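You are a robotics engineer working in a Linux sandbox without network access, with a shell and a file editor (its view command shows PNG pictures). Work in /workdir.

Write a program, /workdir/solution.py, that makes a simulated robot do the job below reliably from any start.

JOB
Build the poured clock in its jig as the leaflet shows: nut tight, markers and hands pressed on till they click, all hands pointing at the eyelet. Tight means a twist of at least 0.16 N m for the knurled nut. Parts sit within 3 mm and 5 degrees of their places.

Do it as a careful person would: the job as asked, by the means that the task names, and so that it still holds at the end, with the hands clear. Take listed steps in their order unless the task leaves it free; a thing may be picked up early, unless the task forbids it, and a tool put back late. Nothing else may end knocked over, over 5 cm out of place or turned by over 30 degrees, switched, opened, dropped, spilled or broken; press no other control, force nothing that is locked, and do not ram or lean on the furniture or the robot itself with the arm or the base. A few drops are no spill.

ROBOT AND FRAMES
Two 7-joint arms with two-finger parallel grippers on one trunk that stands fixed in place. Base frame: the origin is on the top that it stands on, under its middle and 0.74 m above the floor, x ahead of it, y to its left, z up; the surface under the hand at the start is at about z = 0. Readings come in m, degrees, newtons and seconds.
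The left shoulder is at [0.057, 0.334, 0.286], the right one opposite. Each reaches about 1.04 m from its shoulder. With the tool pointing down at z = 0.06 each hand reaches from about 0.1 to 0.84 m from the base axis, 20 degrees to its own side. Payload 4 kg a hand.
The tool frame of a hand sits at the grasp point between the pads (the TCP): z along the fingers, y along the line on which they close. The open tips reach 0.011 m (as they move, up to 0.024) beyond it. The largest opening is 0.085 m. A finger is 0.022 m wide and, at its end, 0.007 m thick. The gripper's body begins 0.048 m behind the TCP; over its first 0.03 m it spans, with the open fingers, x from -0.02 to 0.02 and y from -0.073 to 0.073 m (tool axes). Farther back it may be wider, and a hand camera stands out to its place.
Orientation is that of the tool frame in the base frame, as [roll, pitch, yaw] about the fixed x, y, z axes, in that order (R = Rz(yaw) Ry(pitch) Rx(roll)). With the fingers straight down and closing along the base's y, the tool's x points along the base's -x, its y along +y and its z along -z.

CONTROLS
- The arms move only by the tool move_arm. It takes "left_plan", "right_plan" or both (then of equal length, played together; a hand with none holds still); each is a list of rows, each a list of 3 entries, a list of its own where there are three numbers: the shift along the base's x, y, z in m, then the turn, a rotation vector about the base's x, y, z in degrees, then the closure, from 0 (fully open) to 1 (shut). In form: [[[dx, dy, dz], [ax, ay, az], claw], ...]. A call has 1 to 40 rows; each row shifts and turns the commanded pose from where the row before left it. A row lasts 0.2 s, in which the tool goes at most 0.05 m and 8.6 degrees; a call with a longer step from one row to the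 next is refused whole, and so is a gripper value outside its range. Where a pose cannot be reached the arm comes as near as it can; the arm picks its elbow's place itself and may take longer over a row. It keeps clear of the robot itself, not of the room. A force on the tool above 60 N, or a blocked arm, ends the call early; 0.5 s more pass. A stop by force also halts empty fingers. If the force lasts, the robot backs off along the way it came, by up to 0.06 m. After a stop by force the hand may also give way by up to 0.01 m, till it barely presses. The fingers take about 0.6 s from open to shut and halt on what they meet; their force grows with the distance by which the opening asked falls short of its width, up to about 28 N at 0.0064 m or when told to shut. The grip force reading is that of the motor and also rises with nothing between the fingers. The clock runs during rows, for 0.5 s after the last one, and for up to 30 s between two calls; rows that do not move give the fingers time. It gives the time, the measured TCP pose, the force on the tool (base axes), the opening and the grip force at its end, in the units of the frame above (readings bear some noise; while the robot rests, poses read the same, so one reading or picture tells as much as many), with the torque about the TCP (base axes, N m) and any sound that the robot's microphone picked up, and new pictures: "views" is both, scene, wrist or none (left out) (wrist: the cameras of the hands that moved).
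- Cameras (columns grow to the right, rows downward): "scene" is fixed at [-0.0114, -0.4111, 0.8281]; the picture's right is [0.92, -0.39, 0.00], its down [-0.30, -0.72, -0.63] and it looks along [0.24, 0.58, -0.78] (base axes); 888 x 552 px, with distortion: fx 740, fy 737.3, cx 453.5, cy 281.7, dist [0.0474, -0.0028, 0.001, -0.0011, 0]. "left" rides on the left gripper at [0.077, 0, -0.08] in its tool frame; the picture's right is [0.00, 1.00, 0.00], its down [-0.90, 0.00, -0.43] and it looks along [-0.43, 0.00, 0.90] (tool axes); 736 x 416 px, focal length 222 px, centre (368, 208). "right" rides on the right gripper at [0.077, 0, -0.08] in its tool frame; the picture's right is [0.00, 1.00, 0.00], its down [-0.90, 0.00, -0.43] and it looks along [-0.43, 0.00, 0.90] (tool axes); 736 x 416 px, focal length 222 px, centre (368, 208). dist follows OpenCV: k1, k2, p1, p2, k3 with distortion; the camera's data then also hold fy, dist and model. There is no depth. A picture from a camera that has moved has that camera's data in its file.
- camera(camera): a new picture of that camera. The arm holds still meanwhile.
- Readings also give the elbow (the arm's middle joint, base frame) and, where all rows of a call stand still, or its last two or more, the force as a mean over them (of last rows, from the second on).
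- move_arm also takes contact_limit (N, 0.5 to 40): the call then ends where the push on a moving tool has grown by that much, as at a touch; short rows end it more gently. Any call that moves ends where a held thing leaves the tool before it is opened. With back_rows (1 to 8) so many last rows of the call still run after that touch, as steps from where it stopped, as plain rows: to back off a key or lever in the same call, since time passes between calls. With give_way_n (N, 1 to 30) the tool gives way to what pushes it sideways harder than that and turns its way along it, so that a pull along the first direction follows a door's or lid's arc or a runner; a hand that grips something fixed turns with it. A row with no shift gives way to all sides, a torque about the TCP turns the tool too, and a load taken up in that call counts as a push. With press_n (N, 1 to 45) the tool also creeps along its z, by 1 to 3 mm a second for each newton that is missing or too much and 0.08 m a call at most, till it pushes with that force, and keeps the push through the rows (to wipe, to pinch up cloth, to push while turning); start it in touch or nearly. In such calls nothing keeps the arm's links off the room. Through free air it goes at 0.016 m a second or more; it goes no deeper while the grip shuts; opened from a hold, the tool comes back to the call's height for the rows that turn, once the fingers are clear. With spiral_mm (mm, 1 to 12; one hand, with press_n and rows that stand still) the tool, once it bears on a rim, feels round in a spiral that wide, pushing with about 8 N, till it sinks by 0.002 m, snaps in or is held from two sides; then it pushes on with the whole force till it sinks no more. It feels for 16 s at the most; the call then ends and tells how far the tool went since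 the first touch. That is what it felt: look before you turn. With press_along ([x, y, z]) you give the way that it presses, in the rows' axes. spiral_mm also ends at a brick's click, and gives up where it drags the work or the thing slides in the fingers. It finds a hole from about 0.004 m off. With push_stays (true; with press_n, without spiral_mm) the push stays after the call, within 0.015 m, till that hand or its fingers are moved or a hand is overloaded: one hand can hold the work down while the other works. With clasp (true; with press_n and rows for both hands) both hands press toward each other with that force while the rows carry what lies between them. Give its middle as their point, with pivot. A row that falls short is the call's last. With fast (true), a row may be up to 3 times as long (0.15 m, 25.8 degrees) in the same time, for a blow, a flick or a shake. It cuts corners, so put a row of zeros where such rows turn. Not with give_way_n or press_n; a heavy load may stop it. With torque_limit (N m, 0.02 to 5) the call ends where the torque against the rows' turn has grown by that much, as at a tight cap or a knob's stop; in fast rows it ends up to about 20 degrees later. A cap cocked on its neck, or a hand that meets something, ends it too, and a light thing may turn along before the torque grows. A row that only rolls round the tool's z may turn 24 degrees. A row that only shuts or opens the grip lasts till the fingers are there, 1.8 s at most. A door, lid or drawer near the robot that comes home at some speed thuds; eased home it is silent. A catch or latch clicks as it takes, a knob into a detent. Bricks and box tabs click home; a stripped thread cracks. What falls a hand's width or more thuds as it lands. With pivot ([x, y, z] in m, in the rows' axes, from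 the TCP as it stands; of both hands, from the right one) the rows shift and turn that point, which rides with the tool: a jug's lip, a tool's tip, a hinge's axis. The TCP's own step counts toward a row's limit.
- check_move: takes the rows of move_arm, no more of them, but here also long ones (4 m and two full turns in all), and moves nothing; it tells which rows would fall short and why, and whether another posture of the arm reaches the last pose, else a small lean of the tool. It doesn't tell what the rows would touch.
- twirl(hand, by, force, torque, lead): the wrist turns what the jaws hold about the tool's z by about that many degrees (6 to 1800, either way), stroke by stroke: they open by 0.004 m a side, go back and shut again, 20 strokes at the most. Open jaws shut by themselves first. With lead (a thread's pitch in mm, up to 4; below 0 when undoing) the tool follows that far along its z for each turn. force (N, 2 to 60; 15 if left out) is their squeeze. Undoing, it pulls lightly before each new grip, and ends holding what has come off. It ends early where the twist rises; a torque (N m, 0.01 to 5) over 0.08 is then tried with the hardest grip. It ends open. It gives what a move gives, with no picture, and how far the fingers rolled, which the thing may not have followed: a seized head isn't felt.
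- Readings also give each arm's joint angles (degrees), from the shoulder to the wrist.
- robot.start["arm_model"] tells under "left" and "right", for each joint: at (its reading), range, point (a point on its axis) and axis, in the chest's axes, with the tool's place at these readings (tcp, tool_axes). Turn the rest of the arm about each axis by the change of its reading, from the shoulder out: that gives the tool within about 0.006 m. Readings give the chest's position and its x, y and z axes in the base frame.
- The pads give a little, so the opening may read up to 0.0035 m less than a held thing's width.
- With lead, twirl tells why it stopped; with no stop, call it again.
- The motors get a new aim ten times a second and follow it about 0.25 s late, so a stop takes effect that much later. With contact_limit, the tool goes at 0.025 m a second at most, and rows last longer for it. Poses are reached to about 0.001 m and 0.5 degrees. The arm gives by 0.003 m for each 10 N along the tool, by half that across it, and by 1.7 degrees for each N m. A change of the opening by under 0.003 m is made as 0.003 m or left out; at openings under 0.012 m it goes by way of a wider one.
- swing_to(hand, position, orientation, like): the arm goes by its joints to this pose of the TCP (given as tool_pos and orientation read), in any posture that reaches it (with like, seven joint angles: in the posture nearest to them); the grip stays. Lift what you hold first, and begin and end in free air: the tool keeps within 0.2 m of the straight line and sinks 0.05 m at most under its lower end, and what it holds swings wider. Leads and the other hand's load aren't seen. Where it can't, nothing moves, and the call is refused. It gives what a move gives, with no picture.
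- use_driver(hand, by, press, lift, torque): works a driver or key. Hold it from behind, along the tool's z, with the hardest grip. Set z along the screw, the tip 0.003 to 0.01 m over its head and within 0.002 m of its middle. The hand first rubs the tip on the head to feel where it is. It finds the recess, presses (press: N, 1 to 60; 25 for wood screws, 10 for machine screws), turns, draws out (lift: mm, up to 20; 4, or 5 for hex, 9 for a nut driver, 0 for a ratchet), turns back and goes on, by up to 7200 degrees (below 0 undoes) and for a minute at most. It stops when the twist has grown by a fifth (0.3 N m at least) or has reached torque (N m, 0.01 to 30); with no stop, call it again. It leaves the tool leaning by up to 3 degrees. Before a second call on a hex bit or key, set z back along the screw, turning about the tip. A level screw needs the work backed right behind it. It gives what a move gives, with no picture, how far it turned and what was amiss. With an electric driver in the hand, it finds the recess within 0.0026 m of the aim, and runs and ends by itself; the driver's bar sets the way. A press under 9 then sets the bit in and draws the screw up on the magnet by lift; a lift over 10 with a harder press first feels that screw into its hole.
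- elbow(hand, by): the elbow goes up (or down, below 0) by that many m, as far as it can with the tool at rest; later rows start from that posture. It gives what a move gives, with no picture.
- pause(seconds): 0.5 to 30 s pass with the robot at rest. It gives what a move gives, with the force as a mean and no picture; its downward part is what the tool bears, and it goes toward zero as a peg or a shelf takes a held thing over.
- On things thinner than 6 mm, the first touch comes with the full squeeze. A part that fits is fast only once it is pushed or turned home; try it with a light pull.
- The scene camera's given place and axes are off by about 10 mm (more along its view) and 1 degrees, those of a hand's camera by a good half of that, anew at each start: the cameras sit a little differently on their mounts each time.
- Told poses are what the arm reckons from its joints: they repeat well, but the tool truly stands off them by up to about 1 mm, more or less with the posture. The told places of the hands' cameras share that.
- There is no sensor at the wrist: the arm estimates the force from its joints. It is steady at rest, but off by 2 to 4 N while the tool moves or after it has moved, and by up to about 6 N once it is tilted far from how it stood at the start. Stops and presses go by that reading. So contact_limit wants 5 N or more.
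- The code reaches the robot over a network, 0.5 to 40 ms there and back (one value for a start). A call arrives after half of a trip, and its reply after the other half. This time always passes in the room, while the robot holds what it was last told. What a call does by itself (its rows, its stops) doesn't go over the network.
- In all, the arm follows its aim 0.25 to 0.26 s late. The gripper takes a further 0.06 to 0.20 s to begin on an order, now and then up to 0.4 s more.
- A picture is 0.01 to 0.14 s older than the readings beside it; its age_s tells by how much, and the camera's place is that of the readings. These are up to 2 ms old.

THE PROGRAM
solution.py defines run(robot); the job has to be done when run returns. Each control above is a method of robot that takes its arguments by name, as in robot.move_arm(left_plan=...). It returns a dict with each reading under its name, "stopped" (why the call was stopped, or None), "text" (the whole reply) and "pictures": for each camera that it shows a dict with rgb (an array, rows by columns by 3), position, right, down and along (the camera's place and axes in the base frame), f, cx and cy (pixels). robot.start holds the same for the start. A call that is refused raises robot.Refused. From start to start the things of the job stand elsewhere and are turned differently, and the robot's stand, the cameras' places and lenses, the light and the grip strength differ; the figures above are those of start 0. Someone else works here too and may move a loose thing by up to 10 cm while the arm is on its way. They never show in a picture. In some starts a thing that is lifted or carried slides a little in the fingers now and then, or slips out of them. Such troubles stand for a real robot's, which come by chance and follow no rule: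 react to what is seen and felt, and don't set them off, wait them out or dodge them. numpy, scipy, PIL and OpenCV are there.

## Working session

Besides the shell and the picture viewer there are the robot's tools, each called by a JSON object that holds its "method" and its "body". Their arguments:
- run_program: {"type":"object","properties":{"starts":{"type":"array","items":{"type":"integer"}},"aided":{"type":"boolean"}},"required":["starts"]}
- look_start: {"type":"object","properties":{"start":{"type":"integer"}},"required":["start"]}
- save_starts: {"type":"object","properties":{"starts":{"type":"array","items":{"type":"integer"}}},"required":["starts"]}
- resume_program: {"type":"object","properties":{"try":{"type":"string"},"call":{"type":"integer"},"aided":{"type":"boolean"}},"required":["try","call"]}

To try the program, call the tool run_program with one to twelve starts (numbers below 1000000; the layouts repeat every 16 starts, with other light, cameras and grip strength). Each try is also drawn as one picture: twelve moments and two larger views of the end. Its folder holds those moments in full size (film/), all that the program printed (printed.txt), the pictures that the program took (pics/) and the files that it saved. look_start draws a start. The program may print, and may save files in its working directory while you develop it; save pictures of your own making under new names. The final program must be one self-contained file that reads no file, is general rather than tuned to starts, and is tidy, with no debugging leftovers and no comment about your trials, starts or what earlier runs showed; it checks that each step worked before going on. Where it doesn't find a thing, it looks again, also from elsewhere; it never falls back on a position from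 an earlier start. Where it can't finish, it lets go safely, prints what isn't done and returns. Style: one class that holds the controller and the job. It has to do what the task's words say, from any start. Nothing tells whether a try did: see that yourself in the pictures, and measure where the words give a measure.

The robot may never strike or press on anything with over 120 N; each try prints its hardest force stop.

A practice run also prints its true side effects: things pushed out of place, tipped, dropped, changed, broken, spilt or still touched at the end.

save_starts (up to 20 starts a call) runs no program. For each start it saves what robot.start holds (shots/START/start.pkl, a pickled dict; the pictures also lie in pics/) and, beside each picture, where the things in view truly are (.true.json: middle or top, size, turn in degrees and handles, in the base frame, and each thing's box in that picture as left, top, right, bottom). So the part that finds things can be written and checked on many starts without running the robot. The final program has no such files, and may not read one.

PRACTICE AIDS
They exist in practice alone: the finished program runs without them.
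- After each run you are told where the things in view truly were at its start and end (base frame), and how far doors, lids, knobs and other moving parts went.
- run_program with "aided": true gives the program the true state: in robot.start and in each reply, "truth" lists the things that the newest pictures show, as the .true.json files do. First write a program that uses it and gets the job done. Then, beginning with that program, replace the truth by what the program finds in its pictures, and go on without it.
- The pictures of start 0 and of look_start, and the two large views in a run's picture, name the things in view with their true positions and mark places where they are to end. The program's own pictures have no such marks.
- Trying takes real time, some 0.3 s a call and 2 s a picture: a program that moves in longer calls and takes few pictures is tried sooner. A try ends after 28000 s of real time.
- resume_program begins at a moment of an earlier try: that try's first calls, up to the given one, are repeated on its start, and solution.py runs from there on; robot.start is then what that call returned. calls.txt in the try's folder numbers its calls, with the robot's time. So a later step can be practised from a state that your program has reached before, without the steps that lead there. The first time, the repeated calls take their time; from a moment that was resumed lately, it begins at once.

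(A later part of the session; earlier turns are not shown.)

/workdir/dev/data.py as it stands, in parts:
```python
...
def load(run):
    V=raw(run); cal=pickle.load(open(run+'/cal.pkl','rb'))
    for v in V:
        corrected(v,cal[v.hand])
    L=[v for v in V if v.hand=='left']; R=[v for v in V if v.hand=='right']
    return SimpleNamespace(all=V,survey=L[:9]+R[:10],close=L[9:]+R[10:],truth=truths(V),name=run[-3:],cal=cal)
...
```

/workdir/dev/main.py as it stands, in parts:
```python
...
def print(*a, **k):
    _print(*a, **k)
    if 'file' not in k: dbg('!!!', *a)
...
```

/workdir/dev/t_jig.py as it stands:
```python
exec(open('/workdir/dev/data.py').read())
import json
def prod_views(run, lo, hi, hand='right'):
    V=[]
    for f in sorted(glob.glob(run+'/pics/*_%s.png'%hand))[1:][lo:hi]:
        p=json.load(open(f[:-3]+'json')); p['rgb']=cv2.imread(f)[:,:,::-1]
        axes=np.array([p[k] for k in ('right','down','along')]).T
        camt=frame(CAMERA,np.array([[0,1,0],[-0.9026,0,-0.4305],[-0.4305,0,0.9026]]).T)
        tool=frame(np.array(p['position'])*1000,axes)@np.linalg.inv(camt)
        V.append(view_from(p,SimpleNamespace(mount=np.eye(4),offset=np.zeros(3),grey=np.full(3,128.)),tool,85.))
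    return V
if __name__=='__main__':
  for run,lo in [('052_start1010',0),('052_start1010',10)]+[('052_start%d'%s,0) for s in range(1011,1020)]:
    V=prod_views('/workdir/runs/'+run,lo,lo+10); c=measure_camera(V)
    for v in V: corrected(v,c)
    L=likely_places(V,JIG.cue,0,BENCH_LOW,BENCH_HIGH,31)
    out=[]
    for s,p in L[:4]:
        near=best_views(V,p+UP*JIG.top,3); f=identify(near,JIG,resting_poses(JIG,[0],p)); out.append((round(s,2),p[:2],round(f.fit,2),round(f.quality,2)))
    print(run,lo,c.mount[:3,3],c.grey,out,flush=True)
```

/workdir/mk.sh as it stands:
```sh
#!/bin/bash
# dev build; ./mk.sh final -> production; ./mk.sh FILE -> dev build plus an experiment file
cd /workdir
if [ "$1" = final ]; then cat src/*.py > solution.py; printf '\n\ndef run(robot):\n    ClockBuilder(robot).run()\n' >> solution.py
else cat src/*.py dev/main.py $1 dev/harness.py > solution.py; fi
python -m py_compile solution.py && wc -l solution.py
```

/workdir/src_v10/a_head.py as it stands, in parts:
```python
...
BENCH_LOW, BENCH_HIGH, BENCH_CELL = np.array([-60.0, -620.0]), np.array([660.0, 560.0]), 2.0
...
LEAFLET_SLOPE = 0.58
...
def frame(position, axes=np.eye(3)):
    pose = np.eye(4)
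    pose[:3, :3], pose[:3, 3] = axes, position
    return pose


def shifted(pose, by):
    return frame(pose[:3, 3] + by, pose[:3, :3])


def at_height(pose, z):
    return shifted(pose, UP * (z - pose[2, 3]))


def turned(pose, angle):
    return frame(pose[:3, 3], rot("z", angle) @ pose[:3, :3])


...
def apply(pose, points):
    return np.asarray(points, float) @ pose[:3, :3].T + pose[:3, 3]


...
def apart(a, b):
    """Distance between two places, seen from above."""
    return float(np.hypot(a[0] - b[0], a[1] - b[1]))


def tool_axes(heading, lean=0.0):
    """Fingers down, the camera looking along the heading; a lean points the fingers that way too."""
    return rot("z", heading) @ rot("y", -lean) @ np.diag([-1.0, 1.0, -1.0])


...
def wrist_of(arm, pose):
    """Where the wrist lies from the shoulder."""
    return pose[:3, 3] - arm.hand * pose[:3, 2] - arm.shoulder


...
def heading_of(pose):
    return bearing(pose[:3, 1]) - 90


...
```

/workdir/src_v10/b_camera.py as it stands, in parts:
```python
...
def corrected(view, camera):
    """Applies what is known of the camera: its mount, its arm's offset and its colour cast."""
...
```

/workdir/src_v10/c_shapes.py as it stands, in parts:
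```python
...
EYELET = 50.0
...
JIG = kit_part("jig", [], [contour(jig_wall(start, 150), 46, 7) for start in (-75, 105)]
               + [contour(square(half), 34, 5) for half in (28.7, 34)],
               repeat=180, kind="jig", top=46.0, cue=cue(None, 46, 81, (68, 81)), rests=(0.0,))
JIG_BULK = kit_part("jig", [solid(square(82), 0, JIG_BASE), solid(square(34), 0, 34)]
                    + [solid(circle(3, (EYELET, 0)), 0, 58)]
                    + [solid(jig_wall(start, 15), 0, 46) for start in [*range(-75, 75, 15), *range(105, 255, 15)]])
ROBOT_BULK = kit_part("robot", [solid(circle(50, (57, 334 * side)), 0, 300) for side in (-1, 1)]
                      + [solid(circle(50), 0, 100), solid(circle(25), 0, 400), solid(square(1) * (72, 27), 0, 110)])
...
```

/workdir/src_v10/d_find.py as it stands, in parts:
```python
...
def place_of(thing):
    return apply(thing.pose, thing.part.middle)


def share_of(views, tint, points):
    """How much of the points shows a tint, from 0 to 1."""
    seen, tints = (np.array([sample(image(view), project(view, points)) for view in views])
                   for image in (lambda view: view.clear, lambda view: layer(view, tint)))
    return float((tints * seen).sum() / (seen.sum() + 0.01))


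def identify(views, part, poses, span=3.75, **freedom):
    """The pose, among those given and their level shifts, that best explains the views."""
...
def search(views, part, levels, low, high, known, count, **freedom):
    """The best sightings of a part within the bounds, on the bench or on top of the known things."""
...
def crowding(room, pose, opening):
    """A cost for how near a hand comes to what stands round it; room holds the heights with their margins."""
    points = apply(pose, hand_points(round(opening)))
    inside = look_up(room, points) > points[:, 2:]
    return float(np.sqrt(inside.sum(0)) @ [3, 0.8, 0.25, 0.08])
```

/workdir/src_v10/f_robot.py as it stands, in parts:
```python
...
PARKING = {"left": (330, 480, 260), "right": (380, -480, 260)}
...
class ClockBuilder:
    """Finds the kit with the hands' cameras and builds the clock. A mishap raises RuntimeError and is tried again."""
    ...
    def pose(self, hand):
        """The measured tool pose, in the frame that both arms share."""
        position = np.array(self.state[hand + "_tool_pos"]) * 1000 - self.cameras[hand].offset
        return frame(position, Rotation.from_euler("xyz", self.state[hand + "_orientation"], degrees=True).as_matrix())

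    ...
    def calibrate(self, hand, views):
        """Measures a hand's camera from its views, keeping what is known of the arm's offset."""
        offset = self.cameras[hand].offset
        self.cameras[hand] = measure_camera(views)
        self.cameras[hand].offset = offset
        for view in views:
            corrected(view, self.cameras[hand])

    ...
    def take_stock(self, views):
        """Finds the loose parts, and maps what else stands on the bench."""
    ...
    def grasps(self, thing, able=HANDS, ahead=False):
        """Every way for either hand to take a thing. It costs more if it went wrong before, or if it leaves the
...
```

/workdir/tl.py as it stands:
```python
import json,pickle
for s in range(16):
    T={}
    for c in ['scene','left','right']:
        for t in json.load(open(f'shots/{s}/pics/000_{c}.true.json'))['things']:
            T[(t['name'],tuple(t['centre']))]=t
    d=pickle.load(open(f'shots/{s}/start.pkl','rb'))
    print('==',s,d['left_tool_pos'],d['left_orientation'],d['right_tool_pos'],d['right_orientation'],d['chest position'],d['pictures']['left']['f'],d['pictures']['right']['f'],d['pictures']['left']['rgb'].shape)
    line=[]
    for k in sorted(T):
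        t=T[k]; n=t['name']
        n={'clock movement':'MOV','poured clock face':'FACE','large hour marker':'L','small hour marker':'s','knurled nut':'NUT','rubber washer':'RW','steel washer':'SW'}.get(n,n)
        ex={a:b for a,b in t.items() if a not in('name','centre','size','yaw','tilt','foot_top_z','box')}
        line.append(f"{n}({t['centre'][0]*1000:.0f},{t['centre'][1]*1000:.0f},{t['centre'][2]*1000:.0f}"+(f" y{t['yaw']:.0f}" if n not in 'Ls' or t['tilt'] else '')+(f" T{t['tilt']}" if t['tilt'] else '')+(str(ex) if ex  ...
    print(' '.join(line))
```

View /workdir/runs/059_start1027/film.png

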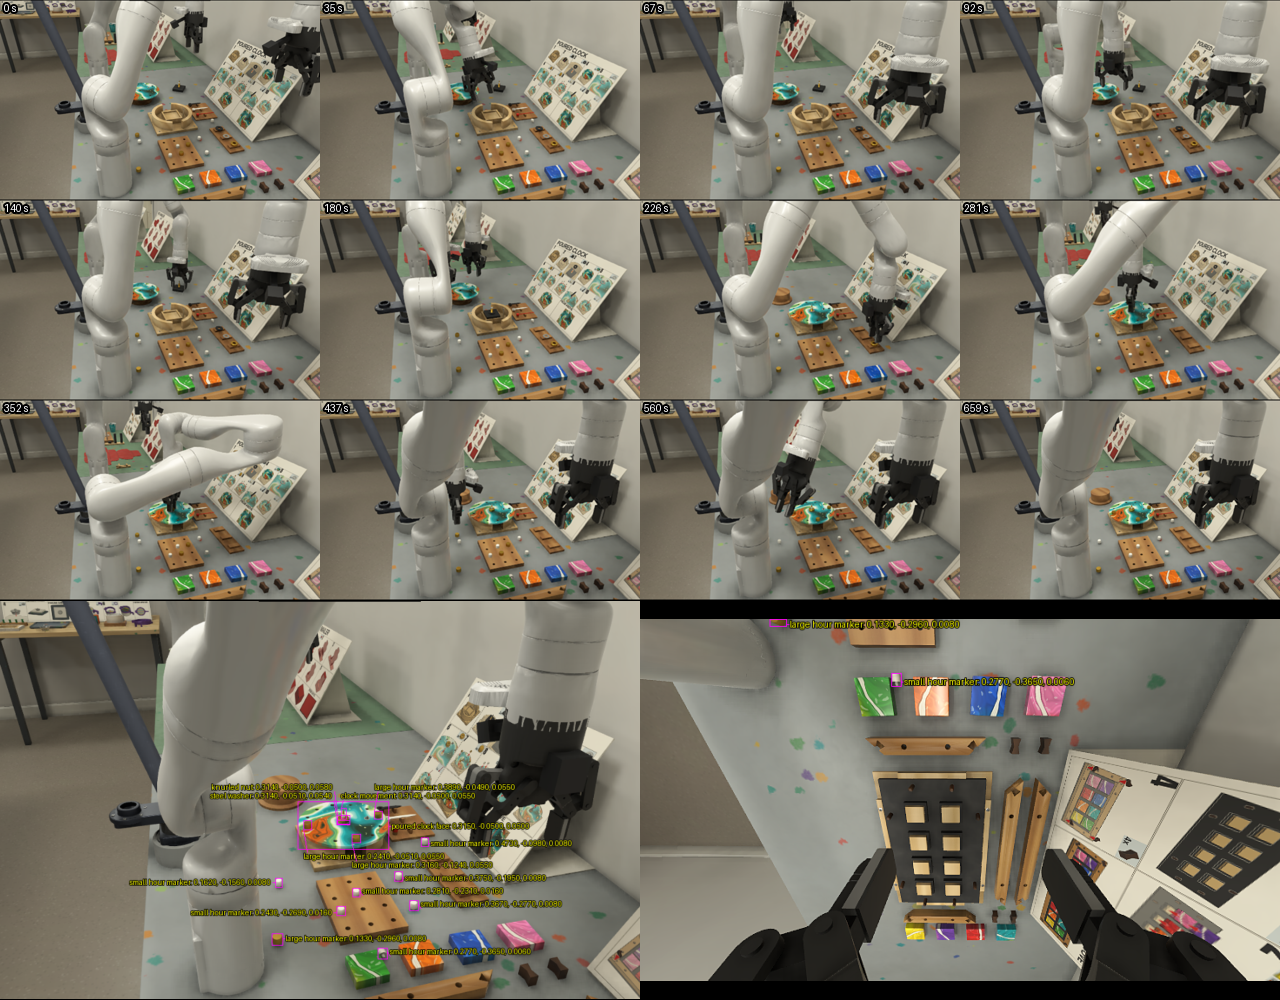

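```bash
cd /workdir; cat src/e_grasps.py; cat dev/t_cradle.py | head -20
```

```text
# ---------------------------------------------------------------- ways to take hold

def grips_for(thing, rack_heading, failures):
    """Each way to take a thing: its use (mount, pinch up to mount, pass on, only move), a cost, a pose and a width."""
    part, pose = thing.part, thing.pose
    if part.kind == "marker":
        return standing_marker_grips(thing) if abs(pose[2, 2]) > 0.9 else toppled_marker_grips(thing)
    if askew(pose):
        return askew_grips(thing)
    racked = abs(pose[2, 3] - part.rests[0]) < 1.5
    if part.repeat:
        headings, insets = bearing(pose[:3, 0]) + np.arange(0, 360, min(part.repeat, 180)), [11]
    else:
        headings, insets = rack_heading + np.arange(0, 360, 180 if racked else 15), [11] if racked else [11, 6, 16]
    point = apply(pose, UP * (part.tips if racked else max(part.tips, 0.3)))
    grips = [("mount", abs(inset - 11) / 10, grip_pose(point, heading, part.width, 0, inset), part.width)
             for heading in headings for inset in insets if racked or part is not STEEL]
    if part.kind == "hand":
        length, blade = part.solids[1].corners.max(0) * [1, 2]
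        grips += [("move", 4 + along / 50, grip_pose(apply(pose, [along, 0, 0.5]), heading, blade), blade)
                  for along in np.arange(part.width / 2 + 12, length - 2 * blade, 8) for heading in headings]
    if part.top < 4:
        # Upright fingers ride over a thin part that lies flat. The corners of leaning ones catch it, though not from
        # every side, so each failure turns them on a little.
        grips += [("pinch", 3.5 * racked, grip_pose(pose[:3, 3], heading, part.width, lean, 0), part.width)
                  for heading in 16 * failures + np.arange(0, 360, 45) for lean in (-38, -46)]
    return grips


def askew_grips(thing):
    """A part that lies askew is taken by its sides, best at a slant from which it can be set down upright."""
    part, grips = thing.part, []
    for heading in range(0, 360, part.repeat or 180):
        for lean in range(-180, 180, 15):
            for along, depth in ((0, 6), (0, 0), (-0.3, 3), (0.3, 3)):
                point = UP * part.top / 2 + along * part.width * toward(heading)
                pose = thing.pose @ backed(frame(point, tool_axes(heading, lean)), fingertip(part.width) - depth)
                cost = max(0, lean - 30, -50 - lean) / 15 + abs(along) - depth / 20 + 2 * (1 + pose[2, 2])
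                grips += [("move", cost, pose, part.width)] if pose[2, 2] < -0.35 else []
    return grips


def standing_marker_grips(thing):
    part, upright = thing.part, thing.pose[2, 2] > 0
    use, height, width = ("mount", part.tips, part.width) if upright else ("pass", 5.2, part.peg)
    point, low = apply(thing.pose, UP * height), place_of(thing) - UP * (4 if upright else 2.5)
    grips = []
    for heading in range(0, 360, 15):
        grips += [(use, abs(inset - 11) / 10, grip_pose(point, heading, width, 0, inset), width)
                  for inset in (11, 5, 17)]
        grips += [("move", 4 - lean / 30, grip_pose(low, heading, part.width, lean, inset), part.width)
                  for lean, inset in ((-20, 7), (-35, 3))]
    return grips


def toppled_marker_grips(thing):
    """A toppled marker lies on its head's side, or is propped on its peg. It is taken by peg, sides or ends."""
    part, along, middle = thing.part, bearing(thing.pose[:3, 2]), place_of(thing)
    propped, stances = thing.pose[2, 2] > 0.3, ((0, 11), (0, 4), (0, 18), (-25, 4))
    grips = [("mount", 1, thing.pose @ grip_pose(UP * part.tips, 0, part.width, 0, 6), part.width)] if propped else []
    for roll in (0, -8, 8):
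        rolled = frame(middle, rot("z", along) @ rot("x", roll) @ rot("z", -along)) @ frame(-middle)
        low, cost = (2.3 if roll else 4) * UP, abs(roll) / 8
        ways = [(middle, along + turn, part.width) for turn in (0, 180)]
        if not propped:
            by_peg = grip_pose(apply(thing.pose, UP * 4.2) - low, along, part.peg, 0, 0)
            grips.append(("pass", cost, rolled @ by_peg, part.peg))
            ways += [(apply(thing.pose, UP * part.top / 2), along + turn, part.top) for turn in (90, 270)]
        grips += [("move", 4 + cost - lean / 30 + abs(inset - 11) / 20,
                   rolled @ grip_pose(point - low, heading, width, lean, inset), width)
                  for point, heading, width in ways for lean, inset in stances]
    return grips


def likeness(first, second):
    """How much two options are bound to fail together: the same hand, with its wrist and camera at like places."""
    wrists, cameras = (np.linalg.norm(apply(first.pose, point) - apply(second.pose, point))
                       for point in (-300 * UP, CAMERA))
    return (first.hand == second.hand) * (np.exp(-wrists / 60) + 2 * np.exp(-cameras / 40))


def cradle(angle, flips, squeeze):
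    """Both hands' poses in the face's frame, their open fingers' edges against its rim from either side."""
    reach = 11 + np.sqrt((FACE.width / 2) ** 2 - (CRADLE_OPENING / 2) ** 2) - squeeze
    return {hand: grip_pose(SIDE[hand] * reach * toward(angle) - 8 * UP, angle + flip, CRADLE_OPENING)
            for hand, flip in zip(HANDS, flips)}


def on_the_table(part, pose):
    """The pose with the part's middle over the origin and its lowest point on the table."""
    lowest = min(apply(pose, corners_of(body))[:, 2].min() for body in part.solids)
    return shifted(pose, -np.r_[apply(pose, part.middle)[:2], lowest])


def stances_for(load):
    """How a held part may be set down, each way with a cost: a marker as it lay, the rest as upright as can be."""
    if load.part.kind == "marker":
        return [(0, on_the_table(load.part, load.rest))]
    return [(abs(tilt) / 6, on_the_table(load.part, nudge(np.r_[0, 0, 0, tilt * load.grip[1, :3]])))
            for tilt in range(-105, 106, 15)]
exec(open('/workdir/dev/data.py').read())
def builder(run,n):
    d=pickle.load(open('/workdir/runs/%s/state%s.pkl'%(run,n),'rb'))
    parts={(p.name,len(p.solids)):p for p in globals().values() if isinstance(p,SimpleNamespace) and hasattr(p,'solids')}
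    b=ClockBuilder.__new__(ClockBuilder); b.__dict__.update(d)
    for t in b.loose+b.built+[b.jig,b.anchor]: t.part=parts[t.part.name,len(t.part.solids)]
    return b
if __name__=='__main__':
  for run in sys.argv[1:]:
    b=builder(run,4); face=[t for t in b.loose if t.part is FACE][0]; seat=at_height(b.clock,FACE.seat); room=b.room(face); ways=[]
    for angle in range(0,360,10):
        for flips in ((0,0),(180,180),(180,0),(0,180)):
            O=[b.option(hand,pose@hold,60,CRADLE_OPENING,room) for pose in (face.pose,seat) for hand,hold in cradle(angle,flips,-4).items()]
            across=abs(wrap(bearing(O[0].pose[:3,3]-O[1].pose[:3,3])-90))/60
            c=sum(o.cost for o in O)+across**2
            if c<np.inf: ways.append((c,angle,flips,across**2,[round(o.cost,1) for o in O],[round(crowding(room,o.pose,50),1) for o in O],[int(postures(b.arms[o.hand],o.pose)[0][1][6]) for o in O]))
    ways.sort(key=lambda w:w[0]); seen=set(); print(run)
    for w in ways:
        if w[2] not in seen: seen.add(w[2]); print('  %.1f'%w[0],w[1],w[2],'across %.1f'%w[3],*[np.array(x) for x in w[4:]])
```

```bash
cd /workdir; cat > dev/t_prod.py <<'E'
__name__='x'
exec(open('/workdir/dev/t_jig.py').read().split("if __name__")[0])
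import pickle, os
START=pickle.load(open(sorted(glob.glob('/workdir/shots/*/start.pkl'))[0],'rb'))
class R: start=START; Refused=KeyError
def prod_builder(run):
    b=ClockBuilder(R); V=[]
    for hand in ('right','left'):
        fs=sorted(glob.glob('/workdir/runs/%s/pics/*_%s.png'%(run,hand)))[1:]
        n=14 if hand=='right' else 13
        v=prod_views('/workdir/runs/'+run,0,n,hand)
        b.calibrate(hand,v)
        if hand=='right': jig=search(v,JIG,[0,4],BENCH_LOW,BENCH_HIGH,[],1,loose=(3,3,3,.01,.01,5))[0]
        f=identify(v[-4:],JIG,[at_height(jig.pose,l) for l in (0,2,4)],loose=(3,3,3,.01,.01,5))
        if hand=='right':
            ways=[at_height(turned(f.pose,t),0) for t in (0,180)]
            jig.pose=max(ways,key=lambda pose: share_of(v[-4:],'plain',apply(pose,[[EYELET,0,56]])))
        e,c=place_of(f)-place_of(jig),b.cameras[hand]
        c.offset+=e*[1,1,0]; c.mount=shifted(c.mount,e[2]*v[-4].tool[:3,2]@v[-4].told[:3,:3])
        V+=[corrected(x,c) for x in v]
    b.jig=b.anchor=jig; b.clock=jig.pose
    b.built=[SimpleNamespace(part=JIG_BULK,pose=jig.pose),SimpleNamespace(part=ROBOT_BULK,pose=np.eye(4))]
    spots=np.vstack([c.spots for c in b.cameras.values()]); tall=spots[(spots[:,2]>60)&(spots[:,0]>place_of(jig)[0]+100)]
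    b.leaflet=np.median(tall[:,0]-LEAFLET_SLOPE*tall[:,2]); b.take_stock(V)
    return b
E
cat > dev/t_27.py <<'E'
exec(open('/workdir/dev/t_prod.py').read())
b=prod_builder('059_start1027')
for t in b.loose:
    if t.part.kind=='marker': print(t.part.name,place_of(t),np.round(t.pose[:3,2],1),round(t.quality,2))
t=min(b.loose,key=lambda t:apart(place_of(t),(133,-296)))
b.aim['right']=frame(PARKING['right'],tool_axes(0))
O=sorted(b.grasps(t),key=lambda o:o.cost)
room=b.room(t)
for o in O[:40]:
    if o.cost<np.inf: print(o.hand,o.use,'cost %.1f crowd %.1f h%.0f lean%.0f'%(o.cost,crowding(room,o.pose,o.opening),heading_of(o.pose),np.degrees(np.arccos(-o.pose[2,2]*.99999))),o.pose[:3,3],'wrist from R %.0f'%np.hypot(*wrist_of(b.arms['right'],o.pose)[:2]))
for th in b.loose+b.built+[b.jig]: th.views=[]
pickle.dump({k:v for k,v in b.__dict__.items() if k not in('robot','mishaps','state')},open('/workdir/dev/b27.pkl','wb'))
E
./mk.sh final; time python dev/t_27.py
```

```text
1728 solution.py
large marker [ 160.8  -114.71   10.  ] [ 0. -0.  1.] 0.62
large marker [ 317.38 -229.73   19.  ] [ 0. -0.  1.] 0.55
large marker [ 279.65 -268.85   19.  ] [-0.  0.  1.] 0.5
large marker [ 132.74 -295.02    7.7 ] [ 0.7  0.7 -0. ] 0.45
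small marker [471.43 -96.52  10.  ] [-0. -0.  1.] 0.53
small marker [ 366.51 -277.7    10.  ] [-0.  0.  1.] 0.52
small marker [ 122.81 -131.34   10.  ] [-0. -0.  1.] 0.5
small marker [ 374.53 -193.37   10.  ] [-0.  0.  1.] 0.49
small marker [ 277.25 -362.94    6.  ] [ 0.2  1.  -0. ] 0.47
small marker [ 279.33 -228.93   19.  ] [0. 0. 1.] 0.47
small marker [ 161.6  -156.42   10.  ] [-0. -0.  1.] 0.43
left move cost 10.5 crowd 4.1 h42 lean26 [ 138.18 -294.66   31.76] wrist from R 222
left move cost 11.2 crowd 5.8 h42 lean25 [ 135.91 -292.15   30.3 ] wrist from R 214
left move cost 12.4 crowd 5.8 h42 lean26 [ 133.64 -289.65   31.76] wrist from R 213
left move cost 19.8 crowd 4.7 h-138 lean8 [ 139.98 -292.58   29.41] wrist from R 109
left move cost 22.3 crowd 7.6 h42 lean8 [ 139.98 -292.58   29.41] wrist from R 109
left move cost 23.4 crowd 7.5 h-138 lean8 [ 134.79 -297.28   29.41] wrist from R 104
left move cost 25.0 crowd 9.6 h42 lean8 [ 134.79 -297.28   29.41] wrist from R 104
left move cost 27.7 crowd 10.5 h-138 lean8 [ 129.6  -301.98   29.41] wrist from R 99
left move cost 28.6 crowd 10.1 h-138 lean0 [ 137.93 -290.32   27.92] wrist from R 87
left move cost 28.8 crowd 12.0 h42 lean8 [ 129.6  -301.98   29.41] wrist from R 99
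left move cost 29.6 crowd 10.1 h-138 lean0 [ 132.74 -295.02   27.92] wrist from R 81
left move cost 29.8 crowd 10.3 h-138 lean8 [ 135.89 -288.06   29.41] wrist from R 88
left move cost 30.4 crowd 12.4 h42 lean0 [ 137.93 -290.32   27.92] wrist from R 87
left move cost 31.6 crowd 10.4 h-138 lean0 [ 127.55 -299.71   27.92] wrist from R 74
left move cost 32.0 crowd 13.1 h42 lean0 [ 132.74 -295.02   27.92] wrist from R 81
left move cost 32.1 crowd 13.2 h42 lean8 [ 135.89 -288.06   29.41] wrist from R 88
left move cost 32.2 crowd 11.7 h-138 lean8 [ 130.7  -292.76   29.41] wrist from R 81
left pass cost 33.1 crowd 19.3 h42 lean8 [ 122.34 -308.56   29.45] wrist from R 92
left move cost 34.0 crowd 13.3 h42 lean0 [ 127.55 -299.71   27.92] wrist from R 74
left move cost 34.3 crowd 14.4 h42 lean8 [ 130.7  -292.76   29.41] wrist from R 81
left move cost 34.7 crowd 12.6 h-138 lean8 [ 125.51 -297.45   29.41] wrist from R 74
left move cost 35.2 crowd 22.7 h-48 lean17 [ 131.46 -297.32   32.36] wrist from R 137
left move cost 35.6 crowd 28.5 h-228 lean33 [ 125.78 -291.05   31.18] wrist from R 171
left move cost 36.7 crowd 15.0 h42 lean8 [ 125.51 -297.45   29.41] wrist from R 74
left move cost 38.1 crowd 22.7 h-228 lean8 [ 137.59 -304.1    28.44] wrist from R 107
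left move cost 38.4 crowd 22.7 h-48 lean8 [ 137.59 -304.1    28.44] wrist from R 107
left move cost 38.9 crowd 29.0 h-228 lean25 [ 128.03 -293.53   30.31] wrist from R 135
left pass cost 41.1 crowd 22.9 h42 lean0 [ 120.29 -306.29   27.96] wrist from R 65
left pass cost 41.2 crowd 22.1 h42 lean8 [ 118.24 -304.02   29.45] wrist from R 65
left move cost 41.5 crowd 25.4 h-228 lean8 [ 132.94 -298.96   29.41] wrist from R 102
left move cost 41.8 crowd 25.4 h-48 lean8 [ 132.94 -298.96   29.41] wrist from R 102
left move cost 45.2 crowd 27.9 h-228 lean8 [ 128.29 -293.82   30.39] wrist from R 97
left move cost 45.5 crowd 27.9 h-48 lean8 [ 128.29 -293.82   30.39] wrist from R 97
left move cost 46.8 crowd 27.1 h-228 lean0 [ 135.59 -301.88   27.93] wrist from R 81
left move cost 46.9 crowd 27.1 h-48 lean0 [ 135.59 -301.88   27.93] wrist from R 81
left move cost 47.4 crowd 30.1 h-228 lean17 [ 130.32 -296.07   32.36] wrist from R 102
left move cost 48.7 crowd 28.9 h-228 lean0 [ 130.89 -296.69   27.93] wrist from R 78
left move cost 48.8 crowd 28.9 h-48 lean0 [ 130.89 -296.69   27.93] wrist from R 78
left move cost 50.8 crowd 30.3 h-228 lean0 [ 126.19 -291.5    27.93] wrist from R 77
left move cost 50.9 crowd 30.3 h-48 lean0 [ 126.19 -291.5    27.93] wrist from R 77
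real	0m29.602s
user	0m31.558s
sys	0m2.356s
```

```bash
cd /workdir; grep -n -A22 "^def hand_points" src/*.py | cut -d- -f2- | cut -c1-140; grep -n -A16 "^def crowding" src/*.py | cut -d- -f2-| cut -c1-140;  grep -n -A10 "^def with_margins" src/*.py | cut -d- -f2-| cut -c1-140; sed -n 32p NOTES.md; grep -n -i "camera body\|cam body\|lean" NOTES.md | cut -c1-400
```

```text
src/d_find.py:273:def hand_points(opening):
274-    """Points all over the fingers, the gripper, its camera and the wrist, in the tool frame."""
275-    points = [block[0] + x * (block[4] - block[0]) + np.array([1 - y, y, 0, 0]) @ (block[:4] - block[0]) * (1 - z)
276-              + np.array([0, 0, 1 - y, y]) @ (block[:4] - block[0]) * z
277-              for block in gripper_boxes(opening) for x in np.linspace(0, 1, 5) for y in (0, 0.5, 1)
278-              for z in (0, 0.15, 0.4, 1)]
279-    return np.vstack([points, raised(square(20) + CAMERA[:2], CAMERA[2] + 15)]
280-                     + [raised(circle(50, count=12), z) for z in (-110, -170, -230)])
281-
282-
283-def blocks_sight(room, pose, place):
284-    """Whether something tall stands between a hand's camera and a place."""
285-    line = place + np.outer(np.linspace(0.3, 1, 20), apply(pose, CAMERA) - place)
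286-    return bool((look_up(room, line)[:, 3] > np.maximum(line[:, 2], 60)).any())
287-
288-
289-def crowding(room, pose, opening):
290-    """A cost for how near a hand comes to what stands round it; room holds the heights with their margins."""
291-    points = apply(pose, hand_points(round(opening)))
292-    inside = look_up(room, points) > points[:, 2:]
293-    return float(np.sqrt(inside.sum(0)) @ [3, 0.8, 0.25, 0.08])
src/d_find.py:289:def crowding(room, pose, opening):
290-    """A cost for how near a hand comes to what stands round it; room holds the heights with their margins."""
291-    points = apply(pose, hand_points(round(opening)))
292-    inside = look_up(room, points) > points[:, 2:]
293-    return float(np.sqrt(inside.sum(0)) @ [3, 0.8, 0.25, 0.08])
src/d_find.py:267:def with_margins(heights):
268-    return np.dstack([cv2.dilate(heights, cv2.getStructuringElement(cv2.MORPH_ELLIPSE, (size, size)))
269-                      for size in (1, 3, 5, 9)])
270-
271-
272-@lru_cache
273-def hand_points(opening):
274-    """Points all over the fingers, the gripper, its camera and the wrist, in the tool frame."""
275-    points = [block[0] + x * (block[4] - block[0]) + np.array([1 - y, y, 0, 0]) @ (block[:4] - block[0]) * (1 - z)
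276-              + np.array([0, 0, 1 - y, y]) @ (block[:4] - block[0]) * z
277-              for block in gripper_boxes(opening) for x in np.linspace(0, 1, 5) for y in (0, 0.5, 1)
```

```bash
cd /workdir; python tl.py 2>/dev/null | cut -c1-420 | head -40; grep -h "check " runs/0[34]*/dbg.txt | sed 's/^#[0-9]* check //; s/[0-9.]\+/N/g' | cut -c1-170 | sort | uniq -c | sort -rn | head -8
```

```text
== 0 [0.4071, 0.2138, 0.3203] [180.0, 0.0, -179.9] [0.4304, -0.1619, 0.3604] [180.0, 0.0, -180.0] [0.0, -0.0001, 0.2858] 221.5 221.5 (416, 736, 3)
MOV(476,229,27 y13) NUT(388,-161,20 y-113) L(92,-10,8) L(147,91,8) L(182,0,8) L(318,-81,16) FACE(260,285,48 y-99) RW(430,-66,18 y-113) s(121,-90,8) s(145,1,8) s(191,-129,8) s(242,-81,16) s(280,-81,16) s(318,-157,16) s(359,-9,8) SW(409,-113,17 y-113)
== 1 [0.4555, 0.0636, 0.3684] [-180.0, -0.1, 180.0] [0.4083, -0.4161, 0.2933] [180.0, 0.0, 180.0] [-0.0, -0.0, 0.2859] 221.5 221.5 (416, 736, 3)
MOV(407,206,27 y92) L(17,-168,8) L(164,-228,8) L(189,-84,8) L(280,-269,16) FACE(244,195,48 y-71) RW(411,-210,18 y-62) s(92,-186,8) s(142,-144,8) s(180,-31,8) s(191,-147,8) s(242,-269,16) s(304,-336,8) s(318,-269,16) s(467,-103,8) SW(435,-256,17 y-62)
== 2 [0.4457, 0.1126, 0.2708] [180.0, 0.0, 180.0] [0.3719, -0.2708, 0.3353] [-180.0, 0.0, -180.0] [-0.0002, 0.0001, 0.2858] 221.5 221.5 (416, 736, 3)
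MOV(474,228,27 y110) L(120,-209,8) L(176,-75,8) L(280,-219,16) L(362,-152,8) FACE(278,180,48 y-108) RW(447,-119,18 y-67) s(161,-119,8) s(242,-219,16) s(280,-257,16) s(280,-143,16) s(309,-101,8 y-50 T180) s(317,-182,16) s(373,-104,8) s(374,-198,8) SW(468,-167,17 y-67)
== 3 [0.4504, 0.0936, 0.2926] [179.9, 0.1, 180.0] [0.4429, -0.3153, 0.2732] [-180.0, 0.0, -180.0] [0.0, 0.0, 0.2858] 221.5 221.5 (416, 736, 3)
MOV(445,237,27 y-35) L(133,-296,8) L(161,-116,8) L(280,-269,16) L(318,-231,16) FACE(232,176,48 y-63) RW(468,-167,18 y-88) s(124,-132,8) s(162,-156,8) s(242,-269,16) s(277,-365,6 y180 T90) s(280,-231,16) s(367,-277,8) s(375,-195,8) s(473,-98,8) SW(469,-219,17 y-88)
== 4 [0.4961, 0.222, 0.2881] [180.0, 0.1, -180.0] [0.4372, -0.1444, 0.321] [179.9, -0.1, -179.9] [-0.0, 0.0001, 0.286] 221.5 221.5 (416, 736, 3)
MOV(362,389,27 y-57) L(135,-98,8) L(149,32,8) L(285,-205,16) L(324,-130,16) FACE(330,231,48 y-84) RW(475,-75,18 y-94) s(85,-49,8) s(88,9,8) s(182,-165,8) s(182,-54,8) s(283,-42,8 y-109 T180) s(323,-206,16) s(323,-168,16) s(325,-92,16) SW(471,-127,17 y-94)
== 5 [0.4549, 0.0669, 0.369] [-180.0, -0.1, -180.0] [0.4677, -0.479, 0.3494] [-179.9, -0.1, 179.9] [-0.0001, -0.0004, 0.2858] 221.5 221.5 (416, 736, 3)
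MOV(440,138,27 y-103) L(242,-307,16) L(242,-193,16) L(318,-231,16) L(355,-163,8) FACE(197,152,48 y-65) RW(415,-185,18 y-75) s(127,-64,8) s(184,-37,8) s(242,-269,16) s(275,-156,8) s(280,-307,16) s(318,-269,16) s(322,-143,8) s(384,-299,6 y-93 T90) SW(428,-235,17 y-75)
== 6 [0.4594, -0.0032, 0.3681] [179.9, -0.1, -180.0] [0.3892, -0.4919, 0.2935] [180.0, 0.0, 179.9] [0.0, -0.0001, 0.2858] 221.5 221.5 (416, 736, 3)
MOV(486,124,27 y28) L(139,-337,8) L(149,-487,8) L(158,-258,8) L(318,-381,16) FACE(241,31,48 y-54) RW(390,-347,18 y-57) s(132,-425,8) s(195,-365,8) s(198,-276,8) s(242,-419,16) s(242,-293,8) s(280,-457,16) s(318,-457,16) s(318,-419,16) SW(418,-390,17 y-57)
== 7 [0.4285, 0.1663, 0.3468] [180.0, 0.0, 180.0] [0.4059, -0.2149, 0.3654] [179.9, 0.0, -179.9] [0.0, 0.0001, 0.2857] 221.5 221.5 (416, 736, 3)
MOV(505,306,27 y-66) NUT(458,-267,20 y-88) L(211,-131,8 y-90 T90) L(242,-257,16) L(280,-219,16) L(350,-161,8 y87 T90) FACE(245,224,48 y-86) RW(454,-163,18 y-88) s(164,-74,8) s(242,-219,16) s(242,-181,16) s(306,-95,8) s(318,-257,16) s(318,-219,16) s(379,-93,8) SW(456,-215,17 y-88)
== 8 [0.4441, 0.1193, 0.2829] [180.0, 0.0, 180.0] [0.4671, -0.2787, 0.3381] [-179.9, 0.1, -180.0] [-0.0003, -0.0001, 0.2858] 221.5 221.5 (416, 736, 3)
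MOV(489,139,27 y41) L(74,-90,8) L(106,-169,8) L(156,-332,8) L(368,-162,8 y146 T180) FACE(301,261,48 y-119) RW(443,-119,18 y-70) s(64,-145,8) s(120,-71,8) s(170,-74,8) s(243,-305,7 y156 T104) s(282,-166,16) s(320,-127,16) s(323,-203,16) s(375,-265,8) SW(461,-168,17 y-70)
== 9 [0.3691, 0.0728, 0.3285] [180.0, 0.0, 180.0] [0.4367, -0.3238, 0.2945] [-179.8, 0.0, -179.9] [-0.0, 0.0, 0.2856] 221.5 221.5 (416, 736, 3)
MOV(444,202,27 y-91) L(92,-25,8) L(147,-189,8) L(249,-305,8 y-113 T180) L(318,-181,16) FACE(256,246,48 y-121) RW(429,-135,18 y-72) s(127,-63,8) s(170,-112,8) s(201,-142,8) s(242,-219,16) s(263,-103,8 y162 T180) s(310,-289,8) s(318,-257,16) s(318,-219,16) SW(444,-185,17 y-72)
== 10 [0.536, 0.0888, 0.3238] [180.0, 0.1, 180.0] [0.3972, -0.2318, 0.3676] [180.0, 0.1, -180.0] [-0.0, 0.0, 0.2856] 221.5 221.5 (416, 736, 3)
MOV(427,268,27 y-77) L(84,-208,8) L(143,-161,8) L(189,-35,8) L(318,-231,16) FACE(265,149,48 y-81) RW(468,-209,18 y-85) s(78,-247,8) s(120,-66,8) s(242,-231,16) s(282,-368,6 y0 T90) s(316,-144,8) s(407,-186,8) s(411,-303,8) s(439,-147,8) SW(472,-261,17 y-85)
== 11 [0.4587, 0.0367, 0.3694] [-180.0, 0.0, -179.9] [0.4534, -0.433, 0.2835] [179.9, 0.0, 180.0] [0.0003, 0.0, 0.2855] 221.5 221.5 (416, 736, 3)
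MOV(442,110,27 y-14) L(106,-35,8) L(127,-256,8) L(137,-177,8) L(318,-231,16) FACE(219,140,48 y-67) RW(412,-183,18 y-78) s(175,-243,6 y-115 T90) s(175,-113,8) s(178,-147,8) s(260,-143,8) s(280,-307,16) s(318,-307,16) s(318,-269,16) s(354,-163,8) SW(423,-233,17 y-78)
== 12 [0.4502, 0.0968, 0.2833] [180.0, 0.0, -179.8] [0.517, -0.3646, 0.3018] [-180.0, 0.1, -179.9] [0.0001, -0.0, 0.2856] 221.5 221.5 (416, 736, 3)
MOV(467,155,27 y-153) L(136,-189,8) L(154,-20,8) L(165,-227,8) L(384,-166,8) FACE(308,140,48 y-79) RW(444,-170,18 y-73) s(154,-75,8) s(199,-69,8) s(242,-269,16) s(280,-307,16) s(318,-307,16) s(318,-193,16) s(329,-139,8) s(359,-313,8) SW(459,-220,17 y-73)
== 13 [0.5372, 0.0808, 0.3183] [-180.0, 0.0, 180.0] [0.4658, -0.28, 0.3621] [180.0, 0.1, 180.0] [0.0, 0.0, 0.286] 221.5 221.5 (416, 736, 3)
MOV(453,295,27 y-176) L(164,-114,8) L(253,-277,16) L(290,-238,16) L(328,-199,16) FACE(260,214,48 y-67) RW(447,-131,18 y-91) s(133,-256,8) s(135,-171,8) s(188,-14,8) s(204,-126,8) s(252,-239,16) s(327,-161,16) s(328,-237,16) s(329,-275,16) SW(446,-183,17 y-91)
== 14 [0.4533, 0.0773, 0.313] [-179.9, 0.1, -180.0] [0.3781, -0.3905, 0.315] [-179.9, 0.0, 180.0] [-0.0, 0.0001, 0.2858] 221.5 221.5 (416, 736, 3)
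MOV(358,210,27 y17) L(130,-81,8) L(192,-307,16) L(268,-231,16) L(353,-181,8) FACE(185,143,48 y-115) RW(433,-200,18 y-91) s(142,-114,8) s(149,-293,8) s(192,-269,16) s(200,-157,8) s(268,-307,16) s(268,-269,16) s(273,-151,8 y106 T180) s(334,-301,8) SW(433,-252,17 y-91)
== 15 [0.4584, 0.2929, 0.3217] [-180.0, 0.0, 180.0] [0.4371, -0.1437, 0.2829] [-180.0, 0.0, 180.0] [-0.0, -0.0001, 0.2857] 221.5 221.5 (416, 736, 3)
MOV(420,243,27 y-138) NUT(366,-189,20 y-105) L(115,-243,8) L(116,-21,8) L(153,52,8) L(300,-127,8) FACE(256,310,48 y-80) RW(392,-89,18 y-105) s(151,-6,8) s(181,-49,8) s(192,-169,16) s(254,-245,8 y160 T180) s(268,-169,16) s(303,-163,8) s(371,-24,8) SW(379,-139,17 y-105)
     42 right hand would fall short: row N, N (row N: joint N, N at its end (N is at the shoulder); short by N m and N degrees; another posture of the arm reaches the last pose)
     37 left hand would fall short: row N (row N: the arm would meet the other arm; short by N m and N degrees; another posture of the arm reaches the last pose)
     32 right hand would fall short: row N, N, N, N (row N: the arm would meet the robot's body; short by N m and N degrees; another posture of the arm reaches the last pose)
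     18 right hand would fall short: row N, N, N, N, N, N, N, N, N, N, N, N, N, N, N, N, N, N, N, N (row N: joint N, N, N at its end (N is at the shoulder); short by N m and N de
     16 right hand would fall short: row N, N, N (row N: joint N at its end (N is at the shoulder); short by N m and N degrees; another posture of the arm reaches the last pose)
     14 right hand would fall short: row N (row N: the arm would meet the robot's body; short by N m and N degrees; another posture of the arm reaches the last pose)
     10 right hand would fall short: row N (row N: joint N, N at its end (N is at the shoulder); short by N m and N degrees; another posture of the arm reaches the last pose)
      9 right hand would fall short: row N, N (row N: the arm would meet the robot's body; short by N m and N degrees; another posture of the arm reaches the last pose)
```

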